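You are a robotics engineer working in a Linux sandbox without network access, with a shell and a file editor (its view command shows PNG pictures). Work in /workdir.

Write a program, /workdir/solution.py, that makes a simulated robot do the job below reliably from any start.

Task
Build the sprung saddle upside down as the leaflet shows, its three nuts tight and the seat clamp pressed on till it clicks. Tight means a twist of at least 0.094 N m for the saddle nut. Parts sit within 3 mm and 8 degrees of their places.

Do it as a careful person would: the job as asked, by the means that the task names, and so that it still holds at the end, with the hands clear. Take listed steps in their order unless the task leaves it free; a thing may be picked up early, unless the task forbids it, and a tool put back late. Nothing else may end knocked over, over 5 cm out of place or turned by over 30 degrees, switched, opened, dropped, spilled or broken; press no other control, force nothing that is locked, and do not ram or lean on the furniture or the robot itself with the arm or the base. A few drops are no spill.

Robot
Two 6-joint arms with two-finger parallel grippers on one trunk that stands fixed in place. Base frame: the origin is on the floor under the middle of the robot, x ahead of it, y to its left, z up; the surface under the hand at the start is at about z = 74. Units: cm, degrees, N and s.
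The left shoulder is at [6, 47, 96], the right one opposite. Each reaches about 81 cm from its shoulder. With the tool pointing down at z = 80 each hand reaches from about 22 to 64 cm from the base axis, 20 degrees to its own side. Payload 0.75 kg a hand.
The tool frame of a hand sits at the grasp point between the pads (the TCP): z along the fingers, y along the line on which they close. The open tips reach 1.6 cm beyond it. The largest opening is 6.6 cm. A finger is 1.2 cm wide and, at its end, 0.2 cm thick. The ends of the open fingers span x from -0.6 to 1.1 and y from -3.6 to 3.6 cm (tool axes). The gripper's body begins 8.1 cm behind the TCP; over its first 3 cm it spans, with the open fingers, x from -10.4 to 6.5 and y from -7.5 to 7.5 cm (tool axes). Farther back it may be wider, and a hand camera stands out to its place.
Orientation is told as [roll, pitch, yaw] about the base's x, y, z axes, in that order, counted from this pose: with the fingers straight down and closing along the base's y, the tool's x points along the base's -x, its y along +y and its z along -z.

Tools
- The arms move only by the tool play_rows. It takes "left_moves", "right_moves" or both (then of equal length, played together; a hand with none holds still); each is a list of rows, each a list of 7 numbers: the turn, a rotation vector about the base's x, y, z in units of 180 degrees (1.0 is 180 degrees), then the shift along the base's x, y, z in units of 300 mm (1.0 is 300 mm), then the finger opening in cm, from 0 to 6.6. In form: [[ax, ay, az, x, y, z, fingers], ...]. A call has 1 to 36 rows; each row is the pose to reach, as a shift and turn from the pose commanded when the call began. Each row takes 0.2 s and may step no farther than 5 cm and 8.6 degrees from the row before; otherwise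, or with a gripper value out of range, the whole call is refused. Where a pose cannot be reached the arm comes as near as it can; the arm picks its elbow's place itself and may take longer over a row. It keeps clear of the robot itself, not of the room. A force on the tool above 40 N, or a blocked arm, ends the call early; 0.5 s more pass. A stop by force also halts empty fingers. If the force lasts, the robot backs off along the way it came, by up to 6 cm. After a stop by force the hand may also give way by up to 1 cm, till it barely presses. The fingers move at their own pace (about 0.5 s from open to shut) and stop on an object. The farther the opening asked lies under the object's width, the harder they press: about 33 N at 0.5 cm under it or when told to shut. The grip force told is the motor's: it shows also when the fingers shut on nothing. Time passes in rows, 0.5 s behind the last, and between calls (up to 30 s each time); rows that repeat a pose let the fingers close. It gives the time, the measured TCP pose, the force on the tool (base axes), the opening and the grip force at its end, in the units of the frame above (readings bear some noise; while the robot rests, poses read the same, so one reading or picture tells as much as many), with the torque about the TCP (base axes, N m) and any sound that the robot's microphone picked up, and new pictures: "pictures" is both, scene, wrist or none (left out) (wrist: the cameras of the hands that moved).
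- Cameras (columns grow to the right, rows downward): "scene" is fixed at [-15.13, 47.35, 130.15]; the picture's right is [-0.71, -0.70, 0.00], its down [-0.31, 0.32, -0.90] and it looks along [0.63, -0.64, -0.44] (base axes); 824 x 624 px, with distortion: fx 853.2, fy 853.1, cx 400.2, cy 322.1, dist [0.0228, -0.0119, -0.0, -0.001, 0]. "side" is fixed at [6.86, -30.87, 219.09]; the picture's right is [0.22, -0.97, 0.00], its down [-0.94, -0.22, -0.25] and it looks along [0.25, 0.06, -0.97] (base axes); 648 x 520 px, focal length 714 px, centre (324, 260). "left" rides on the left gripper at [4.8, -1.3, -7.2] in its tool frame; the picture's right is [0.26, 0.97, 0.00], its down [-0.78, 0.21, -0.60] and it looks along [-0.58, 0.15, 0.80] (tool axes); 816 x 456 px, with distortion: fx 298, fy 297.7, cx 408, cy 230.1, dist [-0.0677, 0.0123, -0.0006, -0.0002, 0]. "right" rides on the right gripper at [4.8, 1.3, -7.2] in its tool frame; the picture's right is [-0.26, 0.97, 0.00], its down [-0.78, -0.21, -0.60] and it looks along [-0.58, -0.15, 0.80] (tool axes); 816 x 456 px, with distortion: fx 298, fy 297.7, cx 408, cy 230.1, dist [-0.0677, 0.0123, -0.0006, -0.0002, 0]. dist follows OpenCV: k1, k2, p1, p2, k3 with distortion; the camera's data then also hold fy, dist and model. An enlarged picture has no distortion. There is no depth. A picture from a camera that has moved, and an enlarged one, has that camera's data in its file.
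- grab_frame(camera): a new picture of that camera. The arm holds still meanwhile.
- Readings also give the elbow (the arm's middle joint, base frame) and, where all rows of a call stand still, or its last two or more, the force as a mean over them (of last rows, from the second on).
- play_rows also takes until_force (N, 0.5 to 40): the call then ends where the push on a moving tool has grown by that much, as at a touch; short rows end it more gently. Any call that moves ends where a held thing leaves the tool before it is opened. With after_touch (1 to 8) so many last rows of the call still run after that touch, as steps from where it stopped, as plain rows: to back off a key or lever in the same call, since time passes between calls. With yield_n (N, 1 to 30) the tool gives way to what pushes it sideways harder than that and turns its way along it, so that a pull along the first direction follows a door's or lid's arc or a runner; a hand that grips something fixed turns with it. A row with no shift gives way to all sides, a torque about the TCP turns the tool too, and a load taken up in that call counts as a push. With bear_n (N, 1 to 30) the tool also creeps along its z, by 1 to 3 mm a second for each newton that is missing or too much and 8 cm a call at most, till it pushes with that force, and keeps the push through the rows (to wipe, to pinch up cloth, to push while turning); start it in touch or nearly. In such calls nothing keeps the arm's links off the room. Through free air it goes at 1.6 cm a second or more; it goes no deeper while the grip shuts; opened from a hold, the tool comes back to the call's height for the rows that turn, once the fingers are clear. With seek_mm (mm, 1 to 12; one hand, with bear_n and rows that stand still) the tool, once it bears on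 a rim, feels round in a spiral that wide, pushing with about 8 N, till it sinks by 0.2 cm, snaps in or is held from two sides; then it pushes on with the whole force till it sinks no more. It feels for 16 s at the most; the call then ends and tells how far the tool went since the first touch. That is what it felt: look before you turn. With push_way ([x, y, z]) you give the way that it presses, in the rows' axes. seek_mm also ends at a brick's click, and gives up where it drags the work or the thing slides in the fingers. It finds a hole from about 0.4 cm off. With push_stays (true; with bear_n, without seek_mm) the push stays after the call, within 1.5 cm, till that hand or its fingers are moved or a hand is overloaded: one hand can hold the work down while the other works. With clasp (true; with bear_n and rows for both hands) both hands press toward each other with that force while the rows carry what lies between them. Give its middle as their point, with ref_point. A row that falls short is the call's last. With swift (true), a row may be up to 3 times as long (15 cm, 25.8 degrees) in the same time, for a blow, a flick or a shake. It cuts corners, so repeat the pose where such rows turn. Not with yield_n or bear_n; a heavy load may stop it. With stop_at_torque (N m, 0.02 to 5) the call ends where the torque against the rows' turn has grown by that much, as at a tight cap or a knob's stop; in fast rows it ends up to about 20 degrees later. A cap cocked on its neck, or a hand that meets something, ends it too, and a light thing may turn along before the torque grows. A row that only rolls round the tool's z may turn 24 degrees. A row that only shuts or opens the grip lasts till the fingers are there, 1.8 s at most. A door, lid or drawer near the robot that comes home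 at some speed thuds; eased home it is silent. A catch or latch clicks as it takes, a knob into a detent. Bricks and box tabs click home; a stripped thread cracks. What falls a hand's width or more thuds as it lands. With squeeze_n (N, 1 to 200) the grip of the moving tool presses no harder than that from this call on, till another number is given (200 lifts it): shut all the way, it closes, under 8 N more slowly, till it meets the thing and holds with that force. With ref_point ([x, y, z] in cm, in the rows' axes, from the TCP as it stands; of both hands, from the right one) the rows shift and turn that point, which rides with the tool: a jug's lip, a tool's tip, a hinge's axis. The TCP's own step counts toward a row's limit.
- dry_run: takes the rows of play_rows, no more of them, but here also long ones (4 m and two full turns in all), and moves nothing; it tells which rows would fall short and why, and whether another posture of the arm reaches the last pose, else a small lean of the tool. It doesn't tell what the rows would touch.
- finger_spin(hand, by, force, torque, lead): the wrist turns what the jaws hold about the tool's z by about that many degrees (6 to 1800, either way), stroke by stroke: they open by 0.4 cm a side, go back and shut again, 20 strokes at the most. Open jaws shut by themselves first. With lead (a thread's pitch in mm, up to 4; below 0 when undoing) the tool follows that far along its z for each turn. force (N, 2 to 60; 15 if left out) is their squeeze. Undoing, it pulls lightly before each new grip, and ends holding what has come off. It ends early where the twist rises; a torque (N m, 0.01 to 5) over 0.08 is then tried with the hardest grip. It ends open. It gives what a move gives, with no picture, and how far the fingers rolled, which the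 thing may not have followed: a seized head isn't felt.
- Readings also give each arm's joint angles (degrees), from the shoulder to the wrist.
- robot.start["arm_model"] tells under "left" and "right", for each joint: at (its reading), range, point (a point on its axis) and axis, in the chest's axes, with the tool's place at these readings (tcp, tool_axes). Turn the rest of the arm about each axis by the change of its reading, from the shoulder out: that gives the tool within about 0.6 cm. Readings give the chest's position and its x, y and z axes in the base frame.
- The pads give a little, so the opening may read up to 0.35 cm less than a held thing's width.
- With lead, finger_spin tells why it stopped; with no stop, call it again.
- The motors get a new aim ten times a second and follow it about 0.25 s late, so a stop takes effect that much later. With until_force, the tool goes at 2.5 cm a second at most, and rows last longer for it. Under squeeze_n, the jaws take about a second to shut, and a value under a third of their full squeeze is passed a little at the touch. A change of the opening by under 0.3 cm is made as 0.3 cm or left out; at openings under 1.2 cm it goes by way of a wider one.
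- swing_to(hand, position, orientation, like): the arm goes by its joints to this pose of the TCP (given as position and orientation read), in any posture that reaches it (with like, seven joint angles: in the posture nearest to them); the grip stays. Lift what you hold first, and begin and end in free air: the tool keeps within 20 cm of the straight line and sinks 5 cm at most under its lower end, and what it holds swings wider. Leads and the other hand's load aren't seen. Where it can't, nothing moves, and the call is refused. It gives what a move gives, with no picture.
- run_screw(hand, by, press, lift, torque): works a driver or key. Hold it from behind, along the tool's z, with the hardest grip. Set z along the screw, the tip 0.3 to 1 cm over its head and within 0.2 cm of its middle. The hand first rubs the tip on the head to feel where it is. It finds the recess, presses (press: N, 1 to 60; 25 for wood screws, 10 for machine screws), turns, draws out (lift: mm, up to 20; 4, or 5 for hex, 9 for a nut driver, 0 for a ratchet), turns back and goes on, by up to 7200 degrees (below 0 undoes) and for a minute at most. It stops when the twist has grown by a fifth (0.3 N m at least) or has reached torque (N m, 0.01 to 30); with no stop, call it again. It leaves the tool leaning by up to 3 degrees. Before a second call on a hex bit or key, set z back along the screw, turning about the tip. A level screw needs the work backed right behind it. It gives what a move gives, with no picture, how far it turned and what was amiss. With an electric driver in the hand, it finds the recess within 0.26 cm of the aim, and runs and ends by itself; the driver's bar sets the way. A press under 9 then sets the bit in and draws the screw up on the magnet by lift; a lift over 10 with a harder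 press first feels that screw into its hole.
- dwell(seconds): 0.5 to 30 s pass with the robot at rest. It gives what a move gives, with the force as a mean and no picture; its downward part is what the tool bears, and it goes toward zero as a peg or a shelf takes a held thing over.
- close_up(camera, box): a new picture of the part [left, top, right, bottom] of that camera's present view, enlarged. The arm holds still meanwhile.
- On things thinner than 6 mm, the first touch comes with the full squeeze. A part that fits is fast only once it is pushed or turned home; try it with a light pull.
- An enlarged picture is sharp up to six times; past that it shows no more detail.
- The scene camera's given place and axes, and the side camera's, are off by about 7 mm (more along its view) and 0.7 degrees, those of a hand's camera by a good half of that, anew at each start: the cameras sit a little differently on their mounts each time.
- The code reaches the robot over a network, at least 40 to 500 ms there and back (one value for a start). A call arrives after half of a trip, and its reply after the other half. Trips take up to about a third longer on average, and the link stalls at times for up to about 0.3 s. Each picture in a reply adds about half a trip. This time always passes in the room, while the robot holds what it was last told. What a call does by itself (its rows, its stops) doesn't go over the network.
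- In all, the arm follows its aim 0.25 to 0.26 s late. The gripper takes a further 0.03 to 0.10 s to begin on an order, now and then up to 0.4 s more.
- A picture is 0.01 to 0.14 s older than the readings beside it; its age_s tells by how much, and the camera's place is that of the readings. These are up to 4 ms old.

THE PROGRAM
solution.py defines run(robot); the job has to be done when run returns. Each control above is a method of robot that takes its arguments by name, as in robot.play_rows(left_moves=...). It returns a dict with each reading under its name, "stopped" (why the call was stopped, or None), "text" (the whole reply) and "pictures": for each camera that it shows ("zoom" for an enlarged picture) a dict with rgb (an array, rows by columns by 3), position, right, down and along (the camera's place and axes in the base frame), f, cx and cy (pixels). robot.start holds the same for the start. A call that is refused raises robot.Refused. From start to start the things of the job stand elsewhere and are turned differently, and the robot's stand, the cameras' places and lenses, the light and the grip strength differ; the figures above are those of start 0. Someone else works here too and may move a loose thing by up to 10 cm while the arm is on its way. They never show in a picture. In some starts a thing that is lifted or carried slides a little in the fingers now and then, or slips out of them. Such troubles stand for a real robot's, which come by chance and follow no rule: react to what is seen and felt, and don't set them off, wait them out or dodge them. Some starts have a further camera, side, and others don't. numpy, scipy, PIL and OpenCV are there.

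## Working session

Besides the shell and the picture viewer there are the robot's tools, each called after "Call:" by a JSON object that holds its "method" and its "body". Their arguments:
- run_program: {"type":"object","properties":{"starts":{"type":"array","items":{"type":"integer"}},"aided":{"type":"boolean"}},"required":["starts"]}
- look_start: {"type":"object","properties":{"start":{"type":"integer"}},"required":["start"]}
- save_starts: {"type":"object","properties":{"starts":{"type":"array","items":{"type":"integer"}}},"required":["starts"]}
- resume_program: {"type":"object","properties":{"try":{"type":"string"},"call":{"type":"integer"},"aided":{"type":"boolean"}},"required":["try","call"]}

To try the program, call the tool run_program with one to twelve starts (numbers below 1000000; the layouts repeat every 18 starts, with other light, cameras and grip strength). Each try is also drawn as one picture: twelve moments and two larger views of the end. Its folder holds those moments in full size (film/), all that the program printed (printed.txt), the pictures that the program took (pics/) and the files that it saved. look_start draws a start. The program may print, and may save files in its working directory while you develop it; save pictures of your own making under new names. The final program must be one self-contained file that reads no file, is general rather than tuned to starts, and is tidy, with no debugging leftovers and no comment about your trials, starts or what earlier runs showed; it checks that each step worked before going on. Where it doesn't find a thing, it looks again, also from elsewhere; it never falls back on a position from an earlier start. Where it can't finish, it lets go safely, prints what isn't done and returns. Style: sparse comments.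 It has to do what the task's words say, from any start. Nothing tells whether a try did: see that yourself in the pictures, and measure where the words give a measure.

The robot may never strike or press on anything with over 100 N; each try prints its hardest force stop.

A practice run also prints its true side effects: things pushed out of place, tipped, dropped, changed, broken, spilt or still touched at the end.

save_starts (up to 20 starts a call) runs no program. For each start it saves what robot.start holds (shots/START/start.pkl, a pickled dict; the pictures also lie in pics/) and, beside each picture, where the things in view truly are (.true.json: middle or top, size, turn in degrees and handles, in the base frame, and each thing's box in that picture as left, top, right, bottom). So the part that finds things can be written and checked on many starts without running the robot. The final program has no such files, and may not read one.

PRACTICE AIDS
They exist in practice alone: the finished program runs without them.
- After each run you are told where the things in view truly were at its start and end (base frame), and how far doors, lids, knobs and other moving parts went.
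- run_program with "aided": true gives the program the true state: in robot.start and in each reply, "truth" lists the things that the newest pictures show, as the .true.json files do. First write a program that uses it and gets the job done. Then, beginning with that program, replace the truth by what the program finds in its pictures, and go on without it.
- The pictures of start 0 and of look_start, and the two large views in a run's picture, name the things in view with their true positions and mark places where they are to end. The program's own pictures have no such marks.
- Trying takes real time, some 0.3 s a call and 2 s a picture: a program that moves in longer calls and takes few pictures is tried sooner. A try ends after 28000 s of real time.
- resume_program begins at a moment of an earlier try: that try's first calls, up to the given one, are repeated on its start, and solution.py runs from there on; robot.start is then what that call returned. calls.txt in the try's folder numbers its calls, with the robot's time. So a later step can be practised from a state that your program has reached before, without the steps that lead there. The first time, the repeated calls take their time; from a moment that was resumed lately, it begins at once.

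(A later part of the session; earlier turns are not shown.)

```bash
cd /workdir; cat src/d_view.py src/e_arm.py
```

```text
# ---------------------------------------------------------------- pictures

class View:
    """A picture with its camera's pose T and the things (shape, pose) that may hide others."""

    def __init__(self, picture):
        self.rgb = picture["rgb"]
        u, _, v = np.linalg.svd(np.column_stack([picture["right"], picture["down"], picture["along"]]))
        self.T = pose(picture["position"], u @ v)
        self.f = np.array([picture["f"], picture.get("fy", picture["f"])])
        self.centre = np.array([picture["cx"], picture["cy"]])
        self.dist = np.zeros(5) if picture.get("dist") is None else np.asarray(picture["dist"], float)
        self.size = np.array(self.rgb.shape[1::-1])
        self.tone = np.sqrt(cv2.GaussianBlur(self.rgb.astype(np.float32), (0, 0), 0.7) + 8) * 20
        self.fingers, self.screens = [], []

    @property
    def eye(self):
        return self.T[:3, 3]

    def lens(self, x):
        k1, k2, p1, p2 = self.dist[:4]
        a, b = x[..., 0], x[..., 1]
        r = np.minimum(a * a + b * b, 4.0)
        gain = 1 + r * (k1 + r * k2)
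        bent = np.stack([a * gain + 2 * p1 * a * b + p2 * (r + 2 * a * a),
                         b * gain + 2 * p2 * a * b + p1 * (r + 2 * b * b)], -1)
        return bent * self.f + self.centre

    def pixel(self, points):
        p = (points - self.eye) @ self.T[:3, :3]
        return self.lens(p[..., :2] / np.maximum(p[..., 2:], 1e-3))

    def ray(self, pixels):
        x = (pixels - self.centre) / self.f
        for _ in range(12):
            x = x + (pixels - self.lens(x)) / self.f
        return np.concatenate([x, np.ones_like(x[..., :1])], -1) @ self.T[:3, :3].T

    def at_height(self, pixels, z):
        ray = self.ray(np.asarray(pixels, float))
        return self.eye + ray * (z - self.eye[2]) / np.minimum(ray[..., 2:], -1e-3)

    def inside(self, pixels, margin=3):
        return ((pixels > margin) & (pixels < self.size - 1 - margin)).all(-1)

    def sees(self, points, grow=0.05):
        seen = self.inside(self.pixel(points))
        for shape, T in self.screens:
            back = inv(T)
            seen[seen] = ~shape.hides(carry(back, points[seen]), carry(back, self.eye), grow)
        return seen

    def box_round(self, point, size):
        """The part of the picture that shows about so many centimetres round the point."""
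        half = self.size / self.size[1] * np.clip(self.f[0] * size / norm(point - self.eye), self.size[1] / 6, self.size[1] - 2) / 2
        middle = np.clip(self.pixel(point), half, self.size - half)
        return [int(v) for v in (*(middle - half), *(middle + half))]

    def cover(self, things):
        """Mask of the pixels that the things take up."""
        mask = np.zeros(self.size[::-1], np.uint8)
        for shape, T in things:
            for hull in shape.hulls:
                points = carry(T, hull)
                points = np.vstack(np.linspace(points, points.mean(0), 8)) if len(hull) < 9 else points
                points = points[(points - self.eye) @ self.T[:3, 2] > 0.3]
                if len(points):
                    cv2.fillConvexPoly(mask, cv2.convexHull(self.pixel(points).clip(-3000, 3000).astype(np.int32)), 1)
        return cv2.dilate(mask, np.ones((3, 3))) > 0

    def slopes(self):
        """The strength of the edge at each pixel, and twice its direction."""
        gx, gy = (cv2.Sobel(self.tone, cv2.CV_32F, *order, scale=1 / 8) for order in ((1, 0), (0, 1)))
        a, b = (gx * gx - gy * gy).sum(2), 2 * (gx * gy).sum(2)
        return np.hypot(a, b) ** 0.5, np.arctan2(b, a)

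    def busy(self, points, known):
        """How much edge shows round each point, apart from that of known things, and how much picture."""
        free = (~self.cover(self.screens)).astype(np.float32)
        for pixel in self.pixel(self.outline(known, whole=True)[0]).clip(-99, 999).astype(int):
            cv2.circle(free, pixel.tolist(), 2, 0, -1)
        at = self.pixel(points)
        weight = self.inside(at) / norm(points - self.eye, axis=1) ** 4
        columns, rows = at.clip(0, self.size - 1).astype(int).T
        layers = clearness(self.slopes()[0] / 2) ** 2 * free, free
        return np.array([weight * cv2.GaussianBlur(layer, (0, 0), 5)[rows, columns] for layer in layers])

    def outline(self, things, whole=False):
        """The edge samples of things that face the camera and, unless whole, show: points, tangents, weights."""
        rows = []
        for shape, T in things:
            e = shape.edges(carry(inv(T), self.eye))
            rows.append(np.c_[carry(T, e[:, :3]), e[:, 3:6] @ T[:3, :3].T, e[:, 6]])
        rows = np.vstack(rows)
        rows = rows if whole else rows[self.sees(rows[:, :3])]
        for shape, T in things:
            back = inv(T)
            rows = rows[~shape.hides(carry(back, rows[:, :3]), carry(back, self.eye))]
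        return rows[:, :3], rows[:, 3:6], rows[:, 6]

    def normals(self, points, tangents):
        at = self.pixel(points)
        along = unit(self.pixel(points + 0.01 * tangents) - at)
        return at, np.stack([-along[..., 1], along[..., 0]], -1)

    def probe(self, at, normal, reach):
        """Offsets and strengths of the three clearest edges that cross each normal."""
        steps = np.arange(-reach - 2, reach + 3)
        along = normal[:, ::-1] * [1, -1]
        strips = []
        for side in (-1.2, 0, 1.2):
            grid = ((at + side * along)[:, None] + steps[:, None] * normal[:, None]).astype(np.float32)
            strips.append(cv2.remap(self.tone, grid[..., 0], grid[..., 1], cv2.INTER_LINEAR,
                                    borderMode=cv2.BORDER_REPLICATE))
        mean = sum(strips) / 3
        slope = norm(mean[:, 2:] - mean[:, :-2], axis=2) / 2
        skew = norm(strips[2] - strips[0], axis=2)[:, 2:-2] / 2.4
        before, mid, after = slope[:, :-2], slope[:, 1:-1], slope[:, 2:]
        strength = np.where((mid > before) & (mid >= after), np.maximum(mid - 1.5 * skew, 0), 0)
        offset = steps[2:-2] + np.clip(0.5 * (before - after) / np.minimum(before - 2 * mid + after, -1e-6), -0.5, 0.5)
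        best = np.argsort(-strength, axis=1)[:, :3]
        return np.take_along_axis(offset, best, 1), np.take_along_axis(strength, best, 1)


def clearness(strength):
    return strength ** 2 / (strength ** 2 + 6.0 ** 2)


class Fit:
    """Moves things together until their edges lie on those of the pictures.

    sights are pairs of a view and things, prior is the information on the twist about the pivot,
    and reaches are the search widths in pixels.
    """

    def __init__(self, sights, pivot, prior, reaches=(12, 6, 3, 3), start=None):
        self.twist = np.zeros(6) if start is None else np.array(start, float)
        self.pivot, self.prior, self.score, self.count = pivot, prior, 0.0, 0
        self.info = np.zeros((6, 6))
        for reach in reaches:
            rows = [self.measure(view, things, reach) for view, things in sights]
            J, offset, strength, weight = (np.concatenate(a) for a in zip(*rows))
            self.count = len(J)
            if self.count < 8:
                self.score = 0.0
                return
            step = np.zeros(6)
            for width in np.geomspace(reach * 0.6, max(reach * 0.2, 0.6), 5):
                miss = offset - (J @ step)[:, None]
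                vote = clearness(strength) / (1 + (miss / width) ** 2) ** 2
                pick = vote.argmax(1)[:, None]
                target, w = (np.take_along_axis(a, pick, 1)[:, 0] for a in (offset, vote))
                w = w * weight / (4 * width ** 2)
                self.info = (J.T * w) @ J
                step = np.linalg.solve(self.info + prior, (J.T * w) @ target - prior @ self.twist)
            self.twist = twist_between(np.eye(4), nudged(self.move, step, pivot + self.twist[3:]), pivot)
            miss = offset - (J @ step)[:, None]
            self.score = np.average((clearness(strength) * np.exp(-(miss / 1.5) ** 2)).max(1), weights=weight)

    @property
    def move(self):
        return nudged(np.eye(4), self.twist, self.pivot)

    @property
    def learned(self):
        return self.prior - self.prior @ np.linalg.solve(self.prior + self.info, self.prior)

    def measure(self, view, things, reach):
        move = self.move
        points, tangents, weight = view.outline([(shape, move @ T) for shape, T in things])
        if not len(points):
            return np.zeros((0, 6)), np.zeros((0, 3)), np.zeros((0, 3)), weight
        at, normal = view.normals(points, tangents)
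        pull = np.stack([((view.pixel(points + 0.01 * axis) - at) * normal).sum(1) / 0.01 for axis in (X, Y, Z)], 1)
        J = np.c_[np.cross(points - self.pivot - self.twist[3:], pull), pull]
        return (J, *view.probe(at, normal, reach), weight)


def score_of(entry):
    return entry[0]


def best(fits):
    return max(fits, key=lambda fit: fit.score)


class Scan:
    """The picture's edges sorted by direction, for trying an outline at many places."""

    def __init__(self, view, slop):
        self.view = view
        (strength, double), covered = view.slopes(), view.cover(view.screens)
        clear = clearness(strength) * ~covered
        layers = np.array([cv2.dilate(clear * np.maximum(np.cos(double - k * np.pi / 4), 0) ** 2, round_brush(slop))
                           for k in range(8)], np.float32)
        layers = np.array([cv2.GaussianBlur(layer, (0, 0), slop / 2) for layer in layers - 0.7 * layers.mean(0)])
        self.layers = np.pad((layers - 0.1) * ~covered, ((0, 0), (1, 1), (1, 1)))

    def scores(self, things, shifts, samples=60, whole=True):
        """How well the things' outline matches after each of the shifts; what cannot be seen counts as 0."""
        points, tangents, weight = self.view.outline(things, whole)
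        if not len(points):
            return np.zeros(len(shifts))
        pick = np.searchsorted(np.cumsum(weight), (np.arange(samples) + 0.5) / samples * weight.sum())
        _, normal = self.view.normals(points[pick], tangents[pick])
        layer = np.round(np.arctan2(normal[:, 1], normal[:, 0]) * 8 / np.pi).astype(int) % 8
        at = (self.view.pixel(points[pick] + shifts[:, None]) + 1.5).clip(0, self.view.size + 1).astype(int)
        return self.layers[layer, at[..., 1], at[..., 0]].mean(1)


def round_brush(r):
    return cv2.getStructuringElement(cv2.MORPH_ELLIPSE, (2 * r + 1,) * 2)


# ---------------------------------------------------------------- arms

UPPER, FORE, HAND, BEND = 30.58, 30.0, 19.98, 78.77 * DEG
LOW, HIGH = np.radians([[-175, -104, 14, -175, -105, -175], [175, 70, 178, 175, 126, 175]])
GIVE = np.radians([0, 0.17, 0.1, 0.4, 0.3, 0])  # per N m
TOOL_AXES = np.array([[0, 0, 1.0], [0, 1, 0], [-1, 0, 0]])


def about(k, a):
    R = np.zeros(np.shape(a) + (3, 3))
    i, j = (k + 1) % 3, (k + 2) % 3
    R[..., k, k] = 1
    R[..., i, i] = R[..., j, j] = np.cos(a)
    R[..., j, i], R[..., i, j] = np.sin(a), -np.sin(a)
    return R


def links(q):
    q = np.moveaxis(q, -1, 0)
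    upper, fore = (about(2, q[0]) @ about(1, a) for a in (q[1] - BEND, q[1] + q[2] - np.pi / 2))
    return upper, fore, fore @ about(0, q[3]) @ about(1, q[4]) @ about(0, q[5])


def forward(q):
    upper, fore, wrist = links(q)
    T = np.tile(np.eye(4), q.shape[:-1] + (1, 1))
    T[..., :3, :3] = wrist @ TOOL_AXES
    T[..., :3, 3] = UPPER * upper[..., 0] + FORE * fore[..., 0] + HAND * wrist[..., 0]
    return T


def inverse(T):
    """Joint angles for tool poses in the shoulder's frame; the arm is straight where they are too far."""
    x, y, z = np.moveaxis(T[..., :3, 3] - HAND * T[..., :3, 2], -1, 0)
    heading, rise, d = np.arctan2(y, x), np.arctan2(z, np.hypot(x, y)), np.sqrt(x * x + y * y + z * z)
    upper = rise + np.arccos(np.clip((UPPER ** 2 + d * d - FORE ** 2) / (2 * UPPER * d), -1, 1))
    fore = rise - np.arccos(np.clip((FORE ** 2 + d * d - UPPER ** 2) / (2 * FORE * d), -1, 1))
    M = about(1, fore) @ about(2, -heading) @ T[..., :3, :3] @ TOOL_AXES.T
    return np.stack([heading, BEND - upper, np.pi / 2 - fore - BEND + upper, np.arctan2(M[..., 1, 0], -M[..., 2, 0]),
                     np.arccos(np.clip(M[..., 0, 0], -1, 1)), np.arctan2(M[..., 0, 1], M[..., 0, 2])], -1)


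def sag_and_friction(q):
    """How far the joints hang below their aim, and how far they trail it."""
    upper, fore, wrist = links(q)
    pitch = about(2, q[0])[:, 1]
    axes = np.array([Z, pitch, pitch, fore[:, 0], fore @ about(0, q[3])[:, 1], Z])
    moments = 0.84 * wrist[:, 0] + np.outer([0, 1, 1, 0, 0, 0], 4.15 * fore[:, 0]) + np.outer([0, 1, 0, 0, 0, 0], 6.74 * upper[:, 0])
    load = (np.cross(moments, -Z) * axes).sum(1)
    return load * GIVE, (abs(load) * [0, 0.075, 0.06, 0, 0, 0] + [0.16, 0.65, 0.2, 0.14, 0.22, 0.21]) * DEG


class Arm:
    """One arm, with a model of where its hand truly is. Pictures of the board keep that model right."""

    SLACK = np.radians([0.03, 0.04, 0.05, 0.1, 0.1, 0.1]) ** 2

    def __init__(self, robot, side):
        self.robot, self.side, self.sign = robot, side, 1 if side == "left" else -1
        start, s = robot.start, self.sign
        self.shoulder = pose(start["chest position"], np.transpose(start["chest axes"])) @ pose((6, 47 * s, -0.02))
        self.drawn_mount = pose((4.83, -1.28 * s, -7.23), turn(turn_vector(np.column_stack(
            [(0.256 * s, 0.9667, 0), (-0.7756, 0.2056 * s, -0.5968), (-0.577, 0.1527 * s, 0.8024)]))))
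        self.mount, self.base, self.flange = self.drawn_mount, self.shoulder, np.eye(4)
        self.offset, self.slack = np.zeros(6), np.zeros(6)
        spread = np.r_[np.radians([0.8, 0.8, 0.8, 3.5, 3.5, 3.5]), np.sqrt(self.SLACK),
                       np.radians([0.4, 0.4, 1]), [1, 1, 0.6], np.radians([0.4] * 3), [0.15] * 3]
        self.doubt = np.diag(spread ** 2)
        self.trim = np.zeros((2, 6))
        self.held, self.grip, self.asked, self.aim = None, None, WIDE, None
        self.read(start)

    # -- where the hand is

    def hand(self, q=None, change=np.zeros(24)):
        joints = (self.q if q is None else q) + self.offset + self.slack + change[:6] + change[6:12]
        base, flange = (nudged(np.eye(4), twist, 0 * Z) for twist in (change[12:18], change[18:]))
        return self.base @ base @ forward(joints) @ self.flange @ flange

    def joints(self, T):
        return inverse(inv(self.base) @ T @ inv(self.flange)) - self.offset - self.slack

    def read(self, reply):
        told = {key[len(self.side) + 1:]: value for key, value in reply.items() if key.startswith(self.side + "_")}
        q = np.radians(told["joint angles"])[[0, 1, 3, 4, 5, 6]] * np.where([1, 0, 0, 1, 0, 1], -self.sign, 1)
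        T = pose(told["position"], Rotation.from_euler("xyz", told["orientation"], degrees=True).as_matrix() @ DOWN)
        J = rates(lambda d: self.shoulder @ forward(q + d), 6, T[:3, 3])
        weight = stiffness(1, 0.13)
        miss = twist_between(self.shoulder @ forward(q), T, T[:3, 3])
        self.q = q + np.linalg.solve(J.T @ weight @ J + np.eye(6) / DEG ** 2, J.T @ weight @ miss)
        self.opening, self.reply = told["opening"], reply

    def view(self, box=None):
        """A new picture, placed by the model."""
        if box is None:
            view = View(self.robot.grab_frame(camera=self.side)["pictures"][self.side])
        else:
            view = View(self.robot.close_up(camera=self.side, box=box)["pictures"]["zoom"])
        self.q = inverse(inv(self.shoulder) @ view.T @ inv(self.drawn_mount))
        self.place(view)
        return view

    def place(self, view):
        hand = self.hand()
        view.T, view.fingers = hand @ self.mount, fingers(self.opening, hand)
        view.screens = view.fingers
        if self.held:
            self.held.T = hand @ self.grip

    def has(self, kind):
        return -0.5 < self.opening - kind.width < 0.3

    def twist(self):
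        """The twist with which the hand turns something clockwise."""
        return -forward(self.q)[:3, 2] @ self.reply[self.side + "_wrist_torque"]

    def sensitivity(self, pivot):
        """How the model's errors show as a twist about the pivot, and how well that twist is known."""
        H = rates(lambda change: self.hand(change=change), 24, pivot)
        return H, np.linalg.inv(H @ self.doubt @ H.T + np.linalg.inv(stiffness(0.04, 0.01)))

    def correct(self, fit, own=np.eye(4)):
        """Takes over a fit of things that show elsewhere than expected, apart from a move of their own."""
        H, prior = self.sensitivity(fit.pivot)
        gain, hand = self.doubt @ H.T, own @ inv(fit.move) @ self.hand()
        self.doubt = self.doubt - gain @ fit.learned @ gain.T
        for _ in range(3):
            change = gain @ prior @ twist_between(self.hand(), hand, fit.pivot)
            self.offset, self.slack = self.offset + change[:6], self.slack + change[6:12]
            self.base = self.base @ nudged(np.eye(4), change[12:18], 0 * Z)
            self.flange = self.flange @ nudged(np.eye(4), change[18:], 0 * Z)

    def loosen(self, degrees, cm):
        """Allows for the board standing that far from where it was taken to be."""
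        self.doubt = self.doubt + np.diag(np.r_[np.zeros(14), degrees * DEG, cm, cm, np.zeros(7)] ** 2)

    def forget(self, travel):
        keep = np.ones(24)
        keep[6:12] = np.exp(-travel / (30 * DEG))
        self.slack = self.slack * keep[6]
        self.doubt = self.doubt * np.outer(keep, keep)
        self.doubt[6:12, 6:12] += np.diag(self.SLACK) * (1 - keep[6] ** 2)

    def find_mount(self):
        """Finds the camera's true seat on the hand from the edges of the fingers."""
        sights = []
        for opening in (1.5, WIDE):
            self.set_fingers(opening)
            view = self.view()
            view.T, view.screens = self.drawn_mount, []
            view.tone = np.log(cv2.GaussianBlur(view.rgb.astype(np.float32), (0, 0), 0.7) + 12) * 90
            sights.append((view, fingers(self.opening)))
        starts = np.c_[np.zeros((7, 3)), 0.35 * np.vstack([0 * Z, np.eye(3), -np.eye(3)])]
        fit = best(Fit(sights, self.drawn_mount[:3, 3], stiffness(0.4, 0.3), (24, 14, 8, 5, 3, 3), start) for start in starts)
        self.mount = inv(fit.move) @ self.drawn_mount
        return fit.score

    # -- moving

    def lead(self, q, way):
        """The aim under which the joints come to q when they run that way (0: at rest)."""
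        sag, friction = sag_and_friction(q)
        return q - sag + way * friction + self.trim[0] * (1 - way) / 2 + self.trim[1] * (1 + way) / 2

    def rebase(self):
        """Makes the commanded pose a known one. Needs a little room round the hand."""
        self.trim[:] = 0
        self.aim = self.lead(self.q, 0)
        T = self.shoulder @ forward(self.aim)
        angles = Rotation.from_matrix(T[:3, :3] @ DOWN).as_euler("xyz", degrees=True)
        self.read(self.robot.swing_to(hand=self.side, position=T[:3, 3].tolist(), orientation=angles.tolist()))

    def rows(self, aims):
        origin, *poses = self.shoulder @ forward(np.vstack([self.aim, *aims]))
        rows = [[*turn_vector(T[:3, :3] @ origin[:3, :3].T) / np.pi, *(T - origin)[:3, 3] / 30, self.asked] for T in poses]
        return {self.side + "_moves": np.array(rows).tolist()}

    def clears_robot(self, hand):
        aims = [*np.linspace(self.aim, self.joints(shifted(hand, 8 * Z)), 5)[1:], self.joints(hand)]
        text = self.robot.dry_run(**self.rows(aims))["text"]
        return not ("robot's body" in text and f"{len(aims)} (" in text)

    def play(self, aims, opening=None, **options):
        self.asked = self.asked if opening is None else opening
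        for first in range(0, len(aims), 36):
            part, before = aims[first:first + 36], self.q
            self.read(self.robot.play_rows(**self.rows(part), **options))
            self.aim = self.lead(self.q, 0) if self.reply["stopped"] else part[-1]
            self.forget(norm((self.q - before) * [1, 1, 1, 1, 1, 0.3]))
            if self.reply["stopped"]:
                raise Stopped(f"the {self.side} arm {self.reply['stopped']}")

    def follow(self, path, speed=17.0, learn=True, opening=None):
        """Runs along a path of joint angles, leading each joint by its friction, and comes to rest."""
        path = np.vstack([self.q, path])
        path = np.vstack([np.linspace(a, b, 4, endpoint=False) for a, b in itertools.pairwise(path)] + [path[-1]])
        poses = forward(path)
        effort = [max(norm((b - a)[:3, 3]) / (speed / 5), norm((b - a)[:3, :3]) / 2 ** 0.5 / (min(speed, 7) * DEG))
                  for a, b in itertools.pairwise(poses)]
        done = np.r_[0, np.cumsum(effort)]
        at = np.linspace(0, done[-1], int(done[-1]) + 2)
        path = np.stack([np.interp(at, done, column) for column in path.T], 1)
        steps = np.diff(path, axis=0)
        ways = np.where(abs(steps) * len(steps) > 0.04 * DEG, np.sign(steps), 0)
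        aims = [self.lead(path[0], 0.8 * ways[0])] + [self.lead(q, way) for q, way in zip(path[1:], ways)]
        self.play(paced([self.aim] + aims + [aims[-1], self.lead(path[-1], 0)]), opening)
        if learn:
            miss = np.clip(path[-1] - self.q, -0.5 * DEG, 0.5 * DEG)
            self.trim = np.clip(self.trim + 0.3 * miss * [ways[-1] < 0, ways[-1] > 0], -0.45 * DEG, 0.45 * DEG)

    def line_to(self, T, steps):
        start = self.hand()
        twist = twist_between(start, T, start[:3, 3])
        path = self.joints(np.array([nudged(start, u * twist, start[:3, 3]) for u in np.linspace(0, 1, steps + 1)[1:]]))
        path = np.unwrap(np.vstack([self.q, path]), axis=0)[1:]
        if (path < LOW + 2 * DEG).any() or (path > HIGH - 2 * DEG).any():
            raise Trouble(f"the {self.side} arm cannot reach")
        return path

    def glide(self, T, speed=4.0, **options):
        """Moves the hand along a straight line."""
        self.follow(self.line_to(T, 6), speed, **options)

    def bent(self, path, point, by):
        """The path with the light wrist joints bent so that a point of the hand passes by so much to the side."""
        path = path.copy()
        for q, shift in zip(path, by):
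            J = rates(lambda d: self.hand(q + np.r_[0 * Z, d, 0]), 2, carry(self.hand(q), point))[3:5]
            q[3:5] += np.linalg.solve(J.T @ J + np.eye(2), J.T @ shift[:2])
        return path

    def wriggle(self, T, point, radius):
        """Goes slowly to a pose while the wrist circles, so that a hole finds its stud."""
        u = np.linspace(0, 1, 25)[1:, None]
        circles = radius * np.clip(np.minimum(u, 1 - u) * 6, 0, 1) * np.c_[np.cos(7 * np.pi * u), np.sin(7 * np.pi * u)]
        self.follow(self.bent(self.line_to(T, len(u)), point, circles), 5 * radius, learn=False)

    def screw(self, degrees, centre, rest=0, **options):
        """Rolls the hand round a place between the fingers."""
        path = self.q + np.outer(np.linspace(0, degrees * DEG, int(degrees / 7.5) + 2), np.eye(6)[5])
        point = carry(inv(self.hand()), centre)
        path = self.bent(path, point, centre - carry(self.hand(path), [point])[:, 0])
        steps = np.diff(path, axis=0)
        aims = [self.lead(q, way) for q, way in zip(path[1:], np.sign(steps) * (abs(steps) > 0.01 * DEG))]
        self.play(paced([self.aim] + aims + aims[-1:] * rest), **options)

    def trim_wrist(self, points, targets):
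        """Brings points of the hand over their targets with the light wrist joints alone."""
        now = carry(self.hand(), points)
        J = np.vstack([rates(lambda d: self.hand(self.q + np.r_[0 * Z, d]), 3, point)[3:5] for point in now])
        step = np.linalg.solve(J.T @ J + 9 * np.eye(3), J.T @ (targets - now)[:, :2].ravel())
        self.follow(self.q + np.r_[0 * Z, step], 4)

    def set_fingers(self, opening, **options):
        self.play([self.aim] * 2, opening, **options)

    def roll(self, degrees, step=23, rest=0):
        end = self.aim + np.r_[np.zeros(5), degrees * DEG]
        self.play([*np.linspace(self.aim, end, int(abs(degrees) / step) + 2)[1:]] + [end] * rest)

    def press(self, newtons):
        """Pushes straight down: each joint is aimed as far ahead as it gives under that force."""
        lever = rates(lambda d: forward(self.q + d), 6, forward(self.q)[:3, 3])[5] / 100
        aim = self.lead(self.q, -np.sign(lever) * (abs(lever) > 0.03)) - GIVE * lever * newtons
        self.play([*np.linspace(self.aim, aim, 5)[1:], aim, aim])


def paced(aims):
    """The aims after the first, with more between those that lie too far apart for one row."""
    rows = []
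    for a, b in itertools.pairwise(aims):
        change = forward(b) - forward(a)
        n = int(max(norm(change[:3, 3]) / 4.7, norm(change[:3, :3]) / 2 ** 0.5 / (8.2 * DEG))) + 1
        rows += list(np.linspace(a, b, n + 1)[1:])
    return rows
```

```bash
cd /workdir; cat src/f_site.py src/g_plan.py
```

```text
# ---------------------------------------------------------------- the work place

class Part:
    def __init__(self, kind, T):
        self.kind, self.T, self.fitted = kind, T, False

    @property
    def thing(self):
        return self.kind.shape, self.T

    @property
    def place(self):
        return carry(self.T, self.kind.middle)

    @property
    def skin(self):
        return carry(self.T, self.kind.shape.skin(0.6))


class Relief:
    """Height of everything over the table, widened by several margins."""

    CELL, CORNER, SIZE = 0.2, np.array([-60, -85]), np.array([600, 850])

    def __init__(self, things):
        self.maps = {0: np.full(self.SIZE, TABLE, np.float32)}
        for hull in sorted((carry(T, hull) for shape, T in things for hull in shape.hulls), key=lambda h: h[:, 2].max()):
            cv2.fillConvexPoly(self.maps[0], cv2.convexHull(self.cells(hull)[:, ::-1].copy()), float(hull[:, 2].max()))

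    def cells(self, points):
        return ((points[..., :2] - self.CORNER) / self.CELL + 0.5).clip(0, self.SIZE - 1).astype(np.int32)

    def height(self, points, margin=0):
        if margin not in self.maps:
            self.maps[margin] = cv2.dilate(self.maps[0], round_brush(round(margin / self.CELL)))
        cells = self.cells(points)
        return self.maps[margin][cells[..., 0], cells[..., 1]]

    def room(self, points, margin):
        """The least height of a set of points over what is near them."""
        return (points[..., 2] - self.height(points, margin)).min(-1)

    def admits(self, part):
        skin = part.skin
        return np.mean(skin[:, 2] < self.height(skin) - 0.5) < 0.2


def floor_under(points):
    x, y = points[..., 0], points[..., 1]
    pan = abs(y - 1) < np.interp(x, (-12, -5, -1, 4, 8, 11), (1, 2.3, 4.2, 8, 9, 6), left=-1, right=-1)
    pegs = np.array(NUT_PEGS + WASHER_PEGS)
    peg = (norm(points[..., None, :2] - pegs[:, :2], axis=-1) < 0.6).any(-1)
    return np.select([pan, peg, (abs(x) < 15) & (abs(y) < 32.5)], [PLATE, pegs[0, 2], BOARD_TOP], TABLE)


def at_rest(part, degrees=6, cm=0.3):
    """The pose of rest on a level floor that the part is that close to, or else its own."""
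    T = part.T
    for rest in part.kind.rests if part.kind is not FRAME else ():
        heading = T[:2, 2 if rest else 0]
        guess = pose(T[:3, 3]) @ spin(Z, np.arctan2(heading[1], heading[0]) / DEG) @ spin(Y, rest)
        off = min(angle(guess[:3, 2], side * T[:3, 2]) for side in (1, -1))
        guess = part.kind.laid(guess, floor_under(part.place))
        if off < degrees and abs(guess[2, 3] - T[2, 3]) < cm:
            return guess
    return T


def best_places(scans, shape, postures, shifts, samples):
    """For each posture, the score and the pose where the shape matches the pictures best."""
    found = []
    for T in postures:
        scores = sum(scan.scores([(shape, T)], shifts, samples) for scan in scans) / len(scans) ** 0.5
        found.append((scores.max(), shifted(T, shifts[scores.argmax()])))
    return sorted(found, key=lambda entry: -entry[0])


class Chart:
    """A plan of the places where the pictures show edges that nothing known accounts for."""

    CELL = 0.4

    def __init__(self, views, known, low, high, in_pan):
        xs, ys = (np.arange(a, b, self.CELL) for a, b in zip(low, high))
        self.spots, self.scans = grid(xs, ys, [0]), {view: Scan(view, 3) for view in views}
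        self.spots[:, 2] = floor_under(self.spots)
        edges, free = sum(view.busy(self.spots + 0.6 * Z, known) for view in views)
        self.busy = (edges / (free + 1e-8)).reshape(len(xs), len(ys))
        self.wanted = (self.spots[:, 2] == PLATE) == in_pan
        self.tiles = np.floor(self.spots[:, :2] / 4.8) @ [100, 1]

    def views_of(self, place):
        around = place + grid((-1.5, 0, 1.5), (-1.5, 0, 1.5), [0.5])
        worth = {view: view.sees(around).mean() / norm(view.eye - place) ** 2 for view in self.scans}
        ranked = sorted(worth, key=lambda view: -worth[view])
        return [view for view in ranked[:4] if worth[view] >= 0.3 * worth[ranked[0]]]

    def filling(self, shape, T):
        """For each spot, how busy the plan is under the shape when it is shifted there."""
        cells = np.round(carry(T, shape.skin(0.3))[:, :2] / self.CELL).astype(int)
        foot = np.zeros(2 * abs(cells).max(0) + 1)
        foot[tuple((cells + abs(cells).max(0)).T)] = 1
        return self.wanted * cv2.filter2D(np.minimum(self.busy / 0.14, 1), -1, foot / foot.sum()).ravel()

    def under(self, part):
        return Relief([part.thing]).height(self.spots, 0.4).reshape(self.busy.shape) > TABLE

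    def likely(self, kind):
        """Parts of the kind where they would match the pictures, the best first."""
        postures = list(kind.postures(min(50 / kind.radius, 20), kind.rests + kind.leans))
        fillings, found, near = np.array([self.filling(kind.shape, T) for T in postures]), [], {}
        for T, fitting in zip(postures, fillings > max(0.4, 0.8 * fillings.max())):
            for tile in np.unique(self.tiles[fitting]):
                spots = self.spots[fitting & (self.tiles == tile)]
                middle = spots.mean(0)
                if tile not in near:
                    near[tile] = [self.scans[view] for view in self.views_of(middle)]
                found += best_places(near[tile], kind.shape, [shifted(T, middle)], spots - middle, 40)
        return [Part(kind, T) for _, T in sorted(found, key=lambda entry: -entry[0])]


class Site:
    """What is known about the board, the saddle, the leaflet and the parts."""

    def __init__(self):
        self.saddle, self.robot, self.leaflet = np.eye(4), None, None
        self.parts, self.mistaken = [], []

    @property
    def nest(self):
        return [(BOARD, np.eye(4)), (SADDLE, self.saddle)]

    def things(self, without=()):
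        return [part.thing for part in self.parts if part not in without]

    def missing(self, kind):
        return kind.count - sum(part.kind is kind for part in self.parts)

    def lose(self, part):
        self.parts.remove(part)
        self.mistaken.append((part.kind, part.place))

    def relief(self, *without, unseen=False):
        """With unseen, it allows for parts that have not been found."""
        if self.robot is None:
            return Relief([])
        leaflet = (ANY_LEAFLET, np.eye(4)) if self.leaflet is None else (LEAFLET, self.leaflet)
        return Relief(self.nest + [(ROBOT, self.robot), leaflet] + [(ANY_PART, np.eye(4))] * unseen + self.things(without))

    def look(self, arm, part=None, margin=0):
        """A picture, and an enlarged one round a part. They correct the arm's model and the saddle's place."""
        views = [arm.view()]
        self.register(arm, views[0])
        if part:
            views.append(arm.view(views[0].box_round(part.place, 2 * part.kind.radius + margin)))
        self.track_saddle(arm, views)
        return views

    def register(self, arm, view):
        view.screens = view.fingers + self.things() + self.nest[1:]
        pivot, sights, doubt = carry(view.T, 20 * Z), [(view, self.nest[:1])], arm.doubt
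        prior = arm.sensitivity(pivot)[1]
        spread = (np.sqrt(np.diag(np.linalg.inv(prior))) * view.f[0] / [1, 1, 1, 20, 20, 20]).max()
        fit = Fit(sights, pivot, prior, np.geomspace(np.clip(4 * spread, 6, 16), 3, 4).round().astype(int))
        if fit.score < 0.45 and fit.count > 80:
            arm.loosen(1, 0.5)
            steps = np.linspace(-2, 2, 25)
            shifts = grid(steps, steps, [0])
            shift = shifts[Scan(view, 3).scores(self.nest[:1], shifts, 200, whole=False).argmax()]
            wide = best(Fit(sights, pivot, arm.sensitivity(pivot)[1], (14, 9, 6, 4, 3), start)
                        for start in (None, np.r_[0 * Z, shift]))
            fit, arm.doubt = (wide, arm.doubt) if wide.score > max(fit.score + 0.1, 0.4) else (fit, doubt)
        if fit.score > 0.33 and fit.count > 30:
            arm.correct(fit)
        arm.place(view)
        return fit

    def track_saddle(self, arm, views):
        """The saddle has some play in its nest."""
        for view in views:
            view.screens = view.fingers + self.things()
        sights, pivot = [(view, self.nest[1:]) for view in views], carry(self.saddle, PLATE * Z)
        spread = np.linalg.inv(arm.sensitivity(pivot)[1])
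        play = np.diag([0, 0, 0.5 * DEG, 0.1, 0.1, 0]) ** 2
        fit = Fit(sights, pivot, np.linalg.inv(spread + play), (8, 5, 3, 3))
        if fit.score < 0.42 and fit.count > 120:
            steps = np.arange(-1.4, 1.5, 0.15)
            found = best_places([Scan(views[0], 3)], SADDLE, [spin(Z, yaw) for yaw in range(-7, 8)], grid(steps, steps, [0]), 200)
            wide = Fit(sights, pivot, np.linalg.inv(spread + 64 * play), (10, 6, 4, 3), twist_between(self.saddle, found[0][1], pivot))
            fit, play = (wide, 64 * play) if wide.score > fit.score + 0.08 else (fit, play)
        if fit.score > 0.33 and fit.count > 60:
            own = nudged(np.eye(4), play @ fit.prior @ fit.twist, pivot)
            arm.correct(fit, own)
            self.saddle = own @ self.saddle
            for part in self.parts:
                part.T = own @ part.T if part.fitted else part.T
        for view in views:
            arm.place(view)
        return fit

    def find_board(self, arm, view):
        """Searches the arm's picture for the saddle, and counts the arm's place from the board from then on."""
        middle = view.at_height(view.centre, TABLE) * [1, 1, 0]
        found = best_places([Scan(view, 4)], SADDLE, [pose(middle) @ spin(Z, yaw) for yaw in range(-32, 33, 4)],
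                            grid(np.arange(-22, 22, 0.6), np.arange(-30, 30, 0.6), [0]), 120)
        base, doubt, fits = arm.base, arm.doubt, []
        arm.loosen(8, 8)
        for _, T in found[:4]:
            arm.base = inv(T) @ base
            arm.place(view)
            pivot = carry(view.T, 20 * Z)
            fits.append((Fit([(view, self.nest)], pivot, arm.sensitivity(pivot)[1], (20, 16, 12, 8, 6, 4, 3, 3)), arm.base))
        fit, arm.base = max(fits, key=lambda entry: entry[0].score)
        if fit.score < 0.45 or fit.count < 300:
            arm.base, arm.doubt = base, doubt
            return False
        arm.correct(fit)
        arm.place(view)
        self.robot = arm.base @ inv(arm.shoulder)
        return True

    def refit(self, part, views, turn_sd, shift_sd, reaches=(12, 7, 4, 3), axes=np.eye(3)):
        """Moves a part that is about where it is believed to be onto its edges, and tells how well it matches."""
        for view in views:
            view.screens = view.fingers + self.things([part]) + self.nest[1:]
        fit = Fit([(view, [part.thing]) for view in views], part.place, stiffness(turn_sd, shift_sd, axes), reaches)
        part.T = fit.move @ part.T
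        return fit.score * min(fit.count / 25, 1)

    def find_leaflet(self, views):
        for view in views:
            view.screens = view.fingers + self.nest[1:]
        scans, found = [Scan(view, 5) for view in views], []
        for y in (-15, 0, 15):
            postures = [pose((30, y, 0)) @ spin(Z, yaw) for yaw in range(-24, 25, 4)]
            found += best_places(scans, LEAFLET, postures, grid(np.arange(-8, 12, 0.8), np.arange(-8, 8, 0.8), [0]), 100)[:3]
        prior = stiffness((0.1, 0.1, 3), (1, 1, 0.05))
        fit, T = max(((Fit([(view, [(LEAFLET, T)]) for view in views], carry(T, 80 * Z), prior), T) for _, T in found),
                     key=lambda entry: entry[0].score)
        if fit.score > 0.4:
            self.leaflet = fit.move @ T

    def find_parts(self, views, low, high):
        """Searches the pictures for the missing parts between two corners: first round the saddle, then in it."""
        scored = self.scored = []
        for in_pan in (False, True)[:1 + bool(self.mistaken)]:
            if not any(map(self.missing, KINDS)):
                break
            for view in views:
                view.screens = view.fingers + self.things() + self.nest[1:] * (not in_pan)
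                view.screens += [] if self.leaflet is None else [(LEAFLET, self.leaflet)]
            chart = Chart(views, self.nest, low, high, in_pan)
            for kind in filter(self.missing, KINDS):
                scored += self.measure_likely(chart, kind)
                for part in self.take_on(scored, 0.7):
                    chart.busy[chart.under(part)] = 0
        self.take_on(scored, 0.42)

    def measure_likely(self, chart, kind):
        tried, scored = [], []
        for part in filter(self.relief().admits, chart.likely(kind)):
            if sum(norm(part.place - place) < kind.radius for place in tried) < 2 + 2 * (kind.sides <= 2):
                tried.append(part.place)
                near = chart.views_of(part.place)
                self.refit(part, near, 8, 0.5, (8, 6, 4))
                doubt = 0.08 * sum(kind is k and norm(part.place - place) < 1 for k, place in self.mistaken)
                score = self.refit(part, near, 5, 0.2, (4, 3))
                scored.append((score + 0.3 * chart.busy[chart.under(part)].mean() - doubt, part))
            if len(tried) > 6 + 3 * self.missing(kind):
                break
        return scored

    def take_on(self, scored, least):
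        new = []
        for score, part in sorted(scored, key=lambda entry: -entry[0]):
            if score > least and self.missing(part.kind) and self.relief().admits(part):
                if all(norm(part.place - other.place) > 1 for other in self.parts):
                    self.parts.append(part)
                    new.append(part)
        return new


# ---------------------------------------------------------------- planning

def hand_room(relief, hands, opening, margin):
    """Room under the fingers and under the gripper's body at each of the hand poses."""
    tips = np.vstack([carry(T, shape.skin(0.5)) for shape, T in fingers(opening)])
    return relief.room(carry(hands, tips[tips[:, 2] > -5.1]), margin), relief.room(carry(hands, BODY.skin(2.0)), margin + 1)


def posture_cost(arm, hands):
    q = arm.joints(hands) / DEG
    bend = np.maximum(q[..., 2] - 11.2, 1)
    cost = (40 / bend) ** 2 + (q[..., 3] / 50) ** 2 + (q[..., 5] / 170) ** 4 + (np.maximum(40 - q[..., 4], 0) / 12) ** 2
    return np.where((q > LOW / DEG + 6).all(-1) & (q < HIGH / DEG - 6).all(-1), cost, np.inf)


def hand_costs(arm, relief, hands, opening, rise, leeway=0.0):
    """How awkward it is to work at each hand pose, coming down to it from so far above."""
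    cost = posture_cost(arm, hands) + 0.3 * posture_cost(arm, shifted(hands, rise * Z)) + 40 * hands[..., 2, 1] ** 2
    usable = (cost < 14) & (hands[..., 2, 2] < -0.5)
    cost[~usable] = np.inf
    if usable.any():
        tips, body = hand_room(relief, hands[usable], opening, 0.2)
        near = np.minimum(*hand_room(relief, hands[usable], opening, 0.6))
        cost[usable] += np.where((tips > 0.05 - leeway) & (body > 0.4 - leeway), 2.0 * (near < 0) + 3.0 * (tips < 0.05) + np.maximum(2 - body, 0), np.inf)
    return cost


def route(arm, relief, goal, opening):
    """A way by the joints to the goal, lifted and drawn in just enough to clear everything."""
    ends = np.array([arm.q, goal])
    lifts = np.radians([[0, -up, pull, 0, -pull / 2, 0] for up in (0, 3, 6, 10, 15, 22, 32) for pull in (0, 16)])
    lifts[:, 1] -= lifts[:, 2] * 0.65
    options = sorted(itertools.product(lifts, lifts), key=lambda pair: norm(pair[0]) + norm(pair[1]))
    choice = (np.inf, None)
    for a, b in options:
        effort = norm(a) + norm(b)
        if effort > choice[0]:
            break
        stops = np.array([ends[0], ends[0] + a, ends[1] + b, ends[1]])
        if (stops[1:3] < LOW).any() or (stops[1:3] > HIGH).any():
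            continue
        path = np.vstack([np.linspace(p, q, 2 + int(norm((q - p) * [55, 55, 40, 20, 20, 11]) / 1.5))
                          for p, q in itertools.pairwise(stops)])
        hands = arm.hand(path)
        room = np.minimum(*hand_room(relief, hands, opening, 1.0))
        if arm.held:
            room = np.minimum(room, relief.room(carry(hands @ arm.grip, arm.held.kind.shape.skin(1.0)), 1.0))
        away = np.minimum(*(norm(hands[:, :3, 3] - hands[k, :3, 3], axis=1) for k in (0, -1)))
        wanted = np.minimum(1.8, min(room[0], room[-1]) - 0.3 + 0.7 * away)
        cost = effort + 2 * np.maximum(wanted - room, 0).max()
        if cost < choice[0]:
            choice = (cost, stops[1:])
    if choice[0] > 4:
        raise Trouble(f"no free way for the {arm.side} arm")
    return choice[1]


def outlooks(arm, relief, spots, height):
    """Hand poses that have the camera at that height, and how well it sees each of the spots from them."""
    turns = np.array([spin(Z, yaw) @ spin(Y, lean) @ pose(R=DOWN) for yaw in range(0, 360, 30) for lean in (15, 35)])
    eye = arm.mount[:3, 3]
    hands = np.vstack([shifted(turns, place) for place in grid(range(-22, 15, 9), range(-45, 46, 9), [height])])
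    hands[:, :3, 3] -= hands[:, :3, :3] @ eye
    hands = hands[posture_cost(arm, hands) < 6]
    hands = hands[np.minimum(*hand_room(relief, hands, WIDE, 2.0)) > 2.5]
    points = carry(np.linalg.inv(hands), spots)
    x, y, z = np.moveaxis(carry(inv(arm.mount), points), -1, 0)
    seen = (abs(x) < 1.15 * z) & (abs(y) < 0.68 * z)
    for shape, T in fingers(WIDE):
        seen[seen] = ~shape.hides(carry(inv(T), points[seen]), carry(inv(T), eye), 0.3)
    steepness = (height - spots[:, 2]) / norm(points - eye, axis=-1)
    return hands, seen * np.clip((steepness - 0.6) / 0.25, 0, 1)


class Stand:
    """A pose for a part, with the cost of working there for each arm, grip and way round."""

    def __init__(self, arms, relief, kind, T, turns, rise=3.5, lean_sd=30):
        self.T, self.turns, self.rise = T, turns, rise
        self.hands = T @ turns @ kind.grips[:, None]
        self.costs = np.array([hand_costs(arm, relief, self.hands, kind.gap, rise) for arm in arms])
        self.costs += (np.arccos(-self.hands[..., 2, 2].clip(-1, 1)) / (lean_sd * DEG)) ** 2


def relay_stands(arms, relief, kind):
    """Free, level places where a part can be put down to be taken anew."""
    spots = grid(np.arange(-12, 13, 2), np.arange(-26, 29, 2), [BOARD_TOP])
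    spots = spots[relief.height(spots, min(kind.radius + 1.2, 6)) < BOARD_TOP + 0.05]
    chosen = []
    for weights in ((1, 1), (1, 0.1), (0.1, 1)) * 2:
        far = sum(w * np.maximum(norm((spots - arm.base[:3, 3])[:, :2], axis=1) - 45, 0) ** 2 for w, arm in zip(weights, arms))
        far = far + 150 * (relief.height(spots, kind.radius + 3.0) > BOARD_TOP + 1.6) + 0.01 * (spots[:, 1] - 10) ** 2
        chosen += [k for k in np.argsort(far) if all(norm(spots[k] - spots[j]) > 5 for j in chosen)][:1]
    parts = [Part(kind, shifted(T, spots[k])) for k in chosen for T in kind.postures(30, kind.rests[:2])]
    return [Stand(arms, relief, kind, part.T, kind.turns) for part in parts if relief.room(part.skin, 0.6) > -0.1]


def first_leg(sources, goal, relays):
    """The cost of the cheapest chain of moves, its source, arm and grip, and the stand that it first leads to."""
    stands = [goal] + relays
    costs = np.array([stand.costs.min(-1) for stand in stands])
    to_go = np.r_[0, np.full(len(relays), np.inf)]
    for _ in range(3):
        onward = (costs + to_go[:, None, None]).min(0)
        to_go[1:] = (costs[1:] + onward).min((1, 2)) + 4
    total = np.array([source.costs.min(-1) + costs + to_go[:, None, None] for source in sources])
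    source, k, arm, grip = np.unravel_index(total.argmin(), total.shape)
    return total.min(), source, arm, grip, stands[k]


def spanner_pose(arm, place):
    """The least lean, and the way to lean, with which the arm can roll its fingers round a nut at that place."""
    away = place - arm.base[:3, 3]
    for lean in range(0, 37, 2):
        frame = spin(Z, np.arctan2(away[1], away[0]) / DEG) @ spin(Y, -lean) @ pose(R=DOWN)
        if arm.joints(pose(place + 2.5 * Z) @ frame @ pose(-TIP * Z))[2] > 30 * DEG:
            return lean, frame
    return np.inf, None
```

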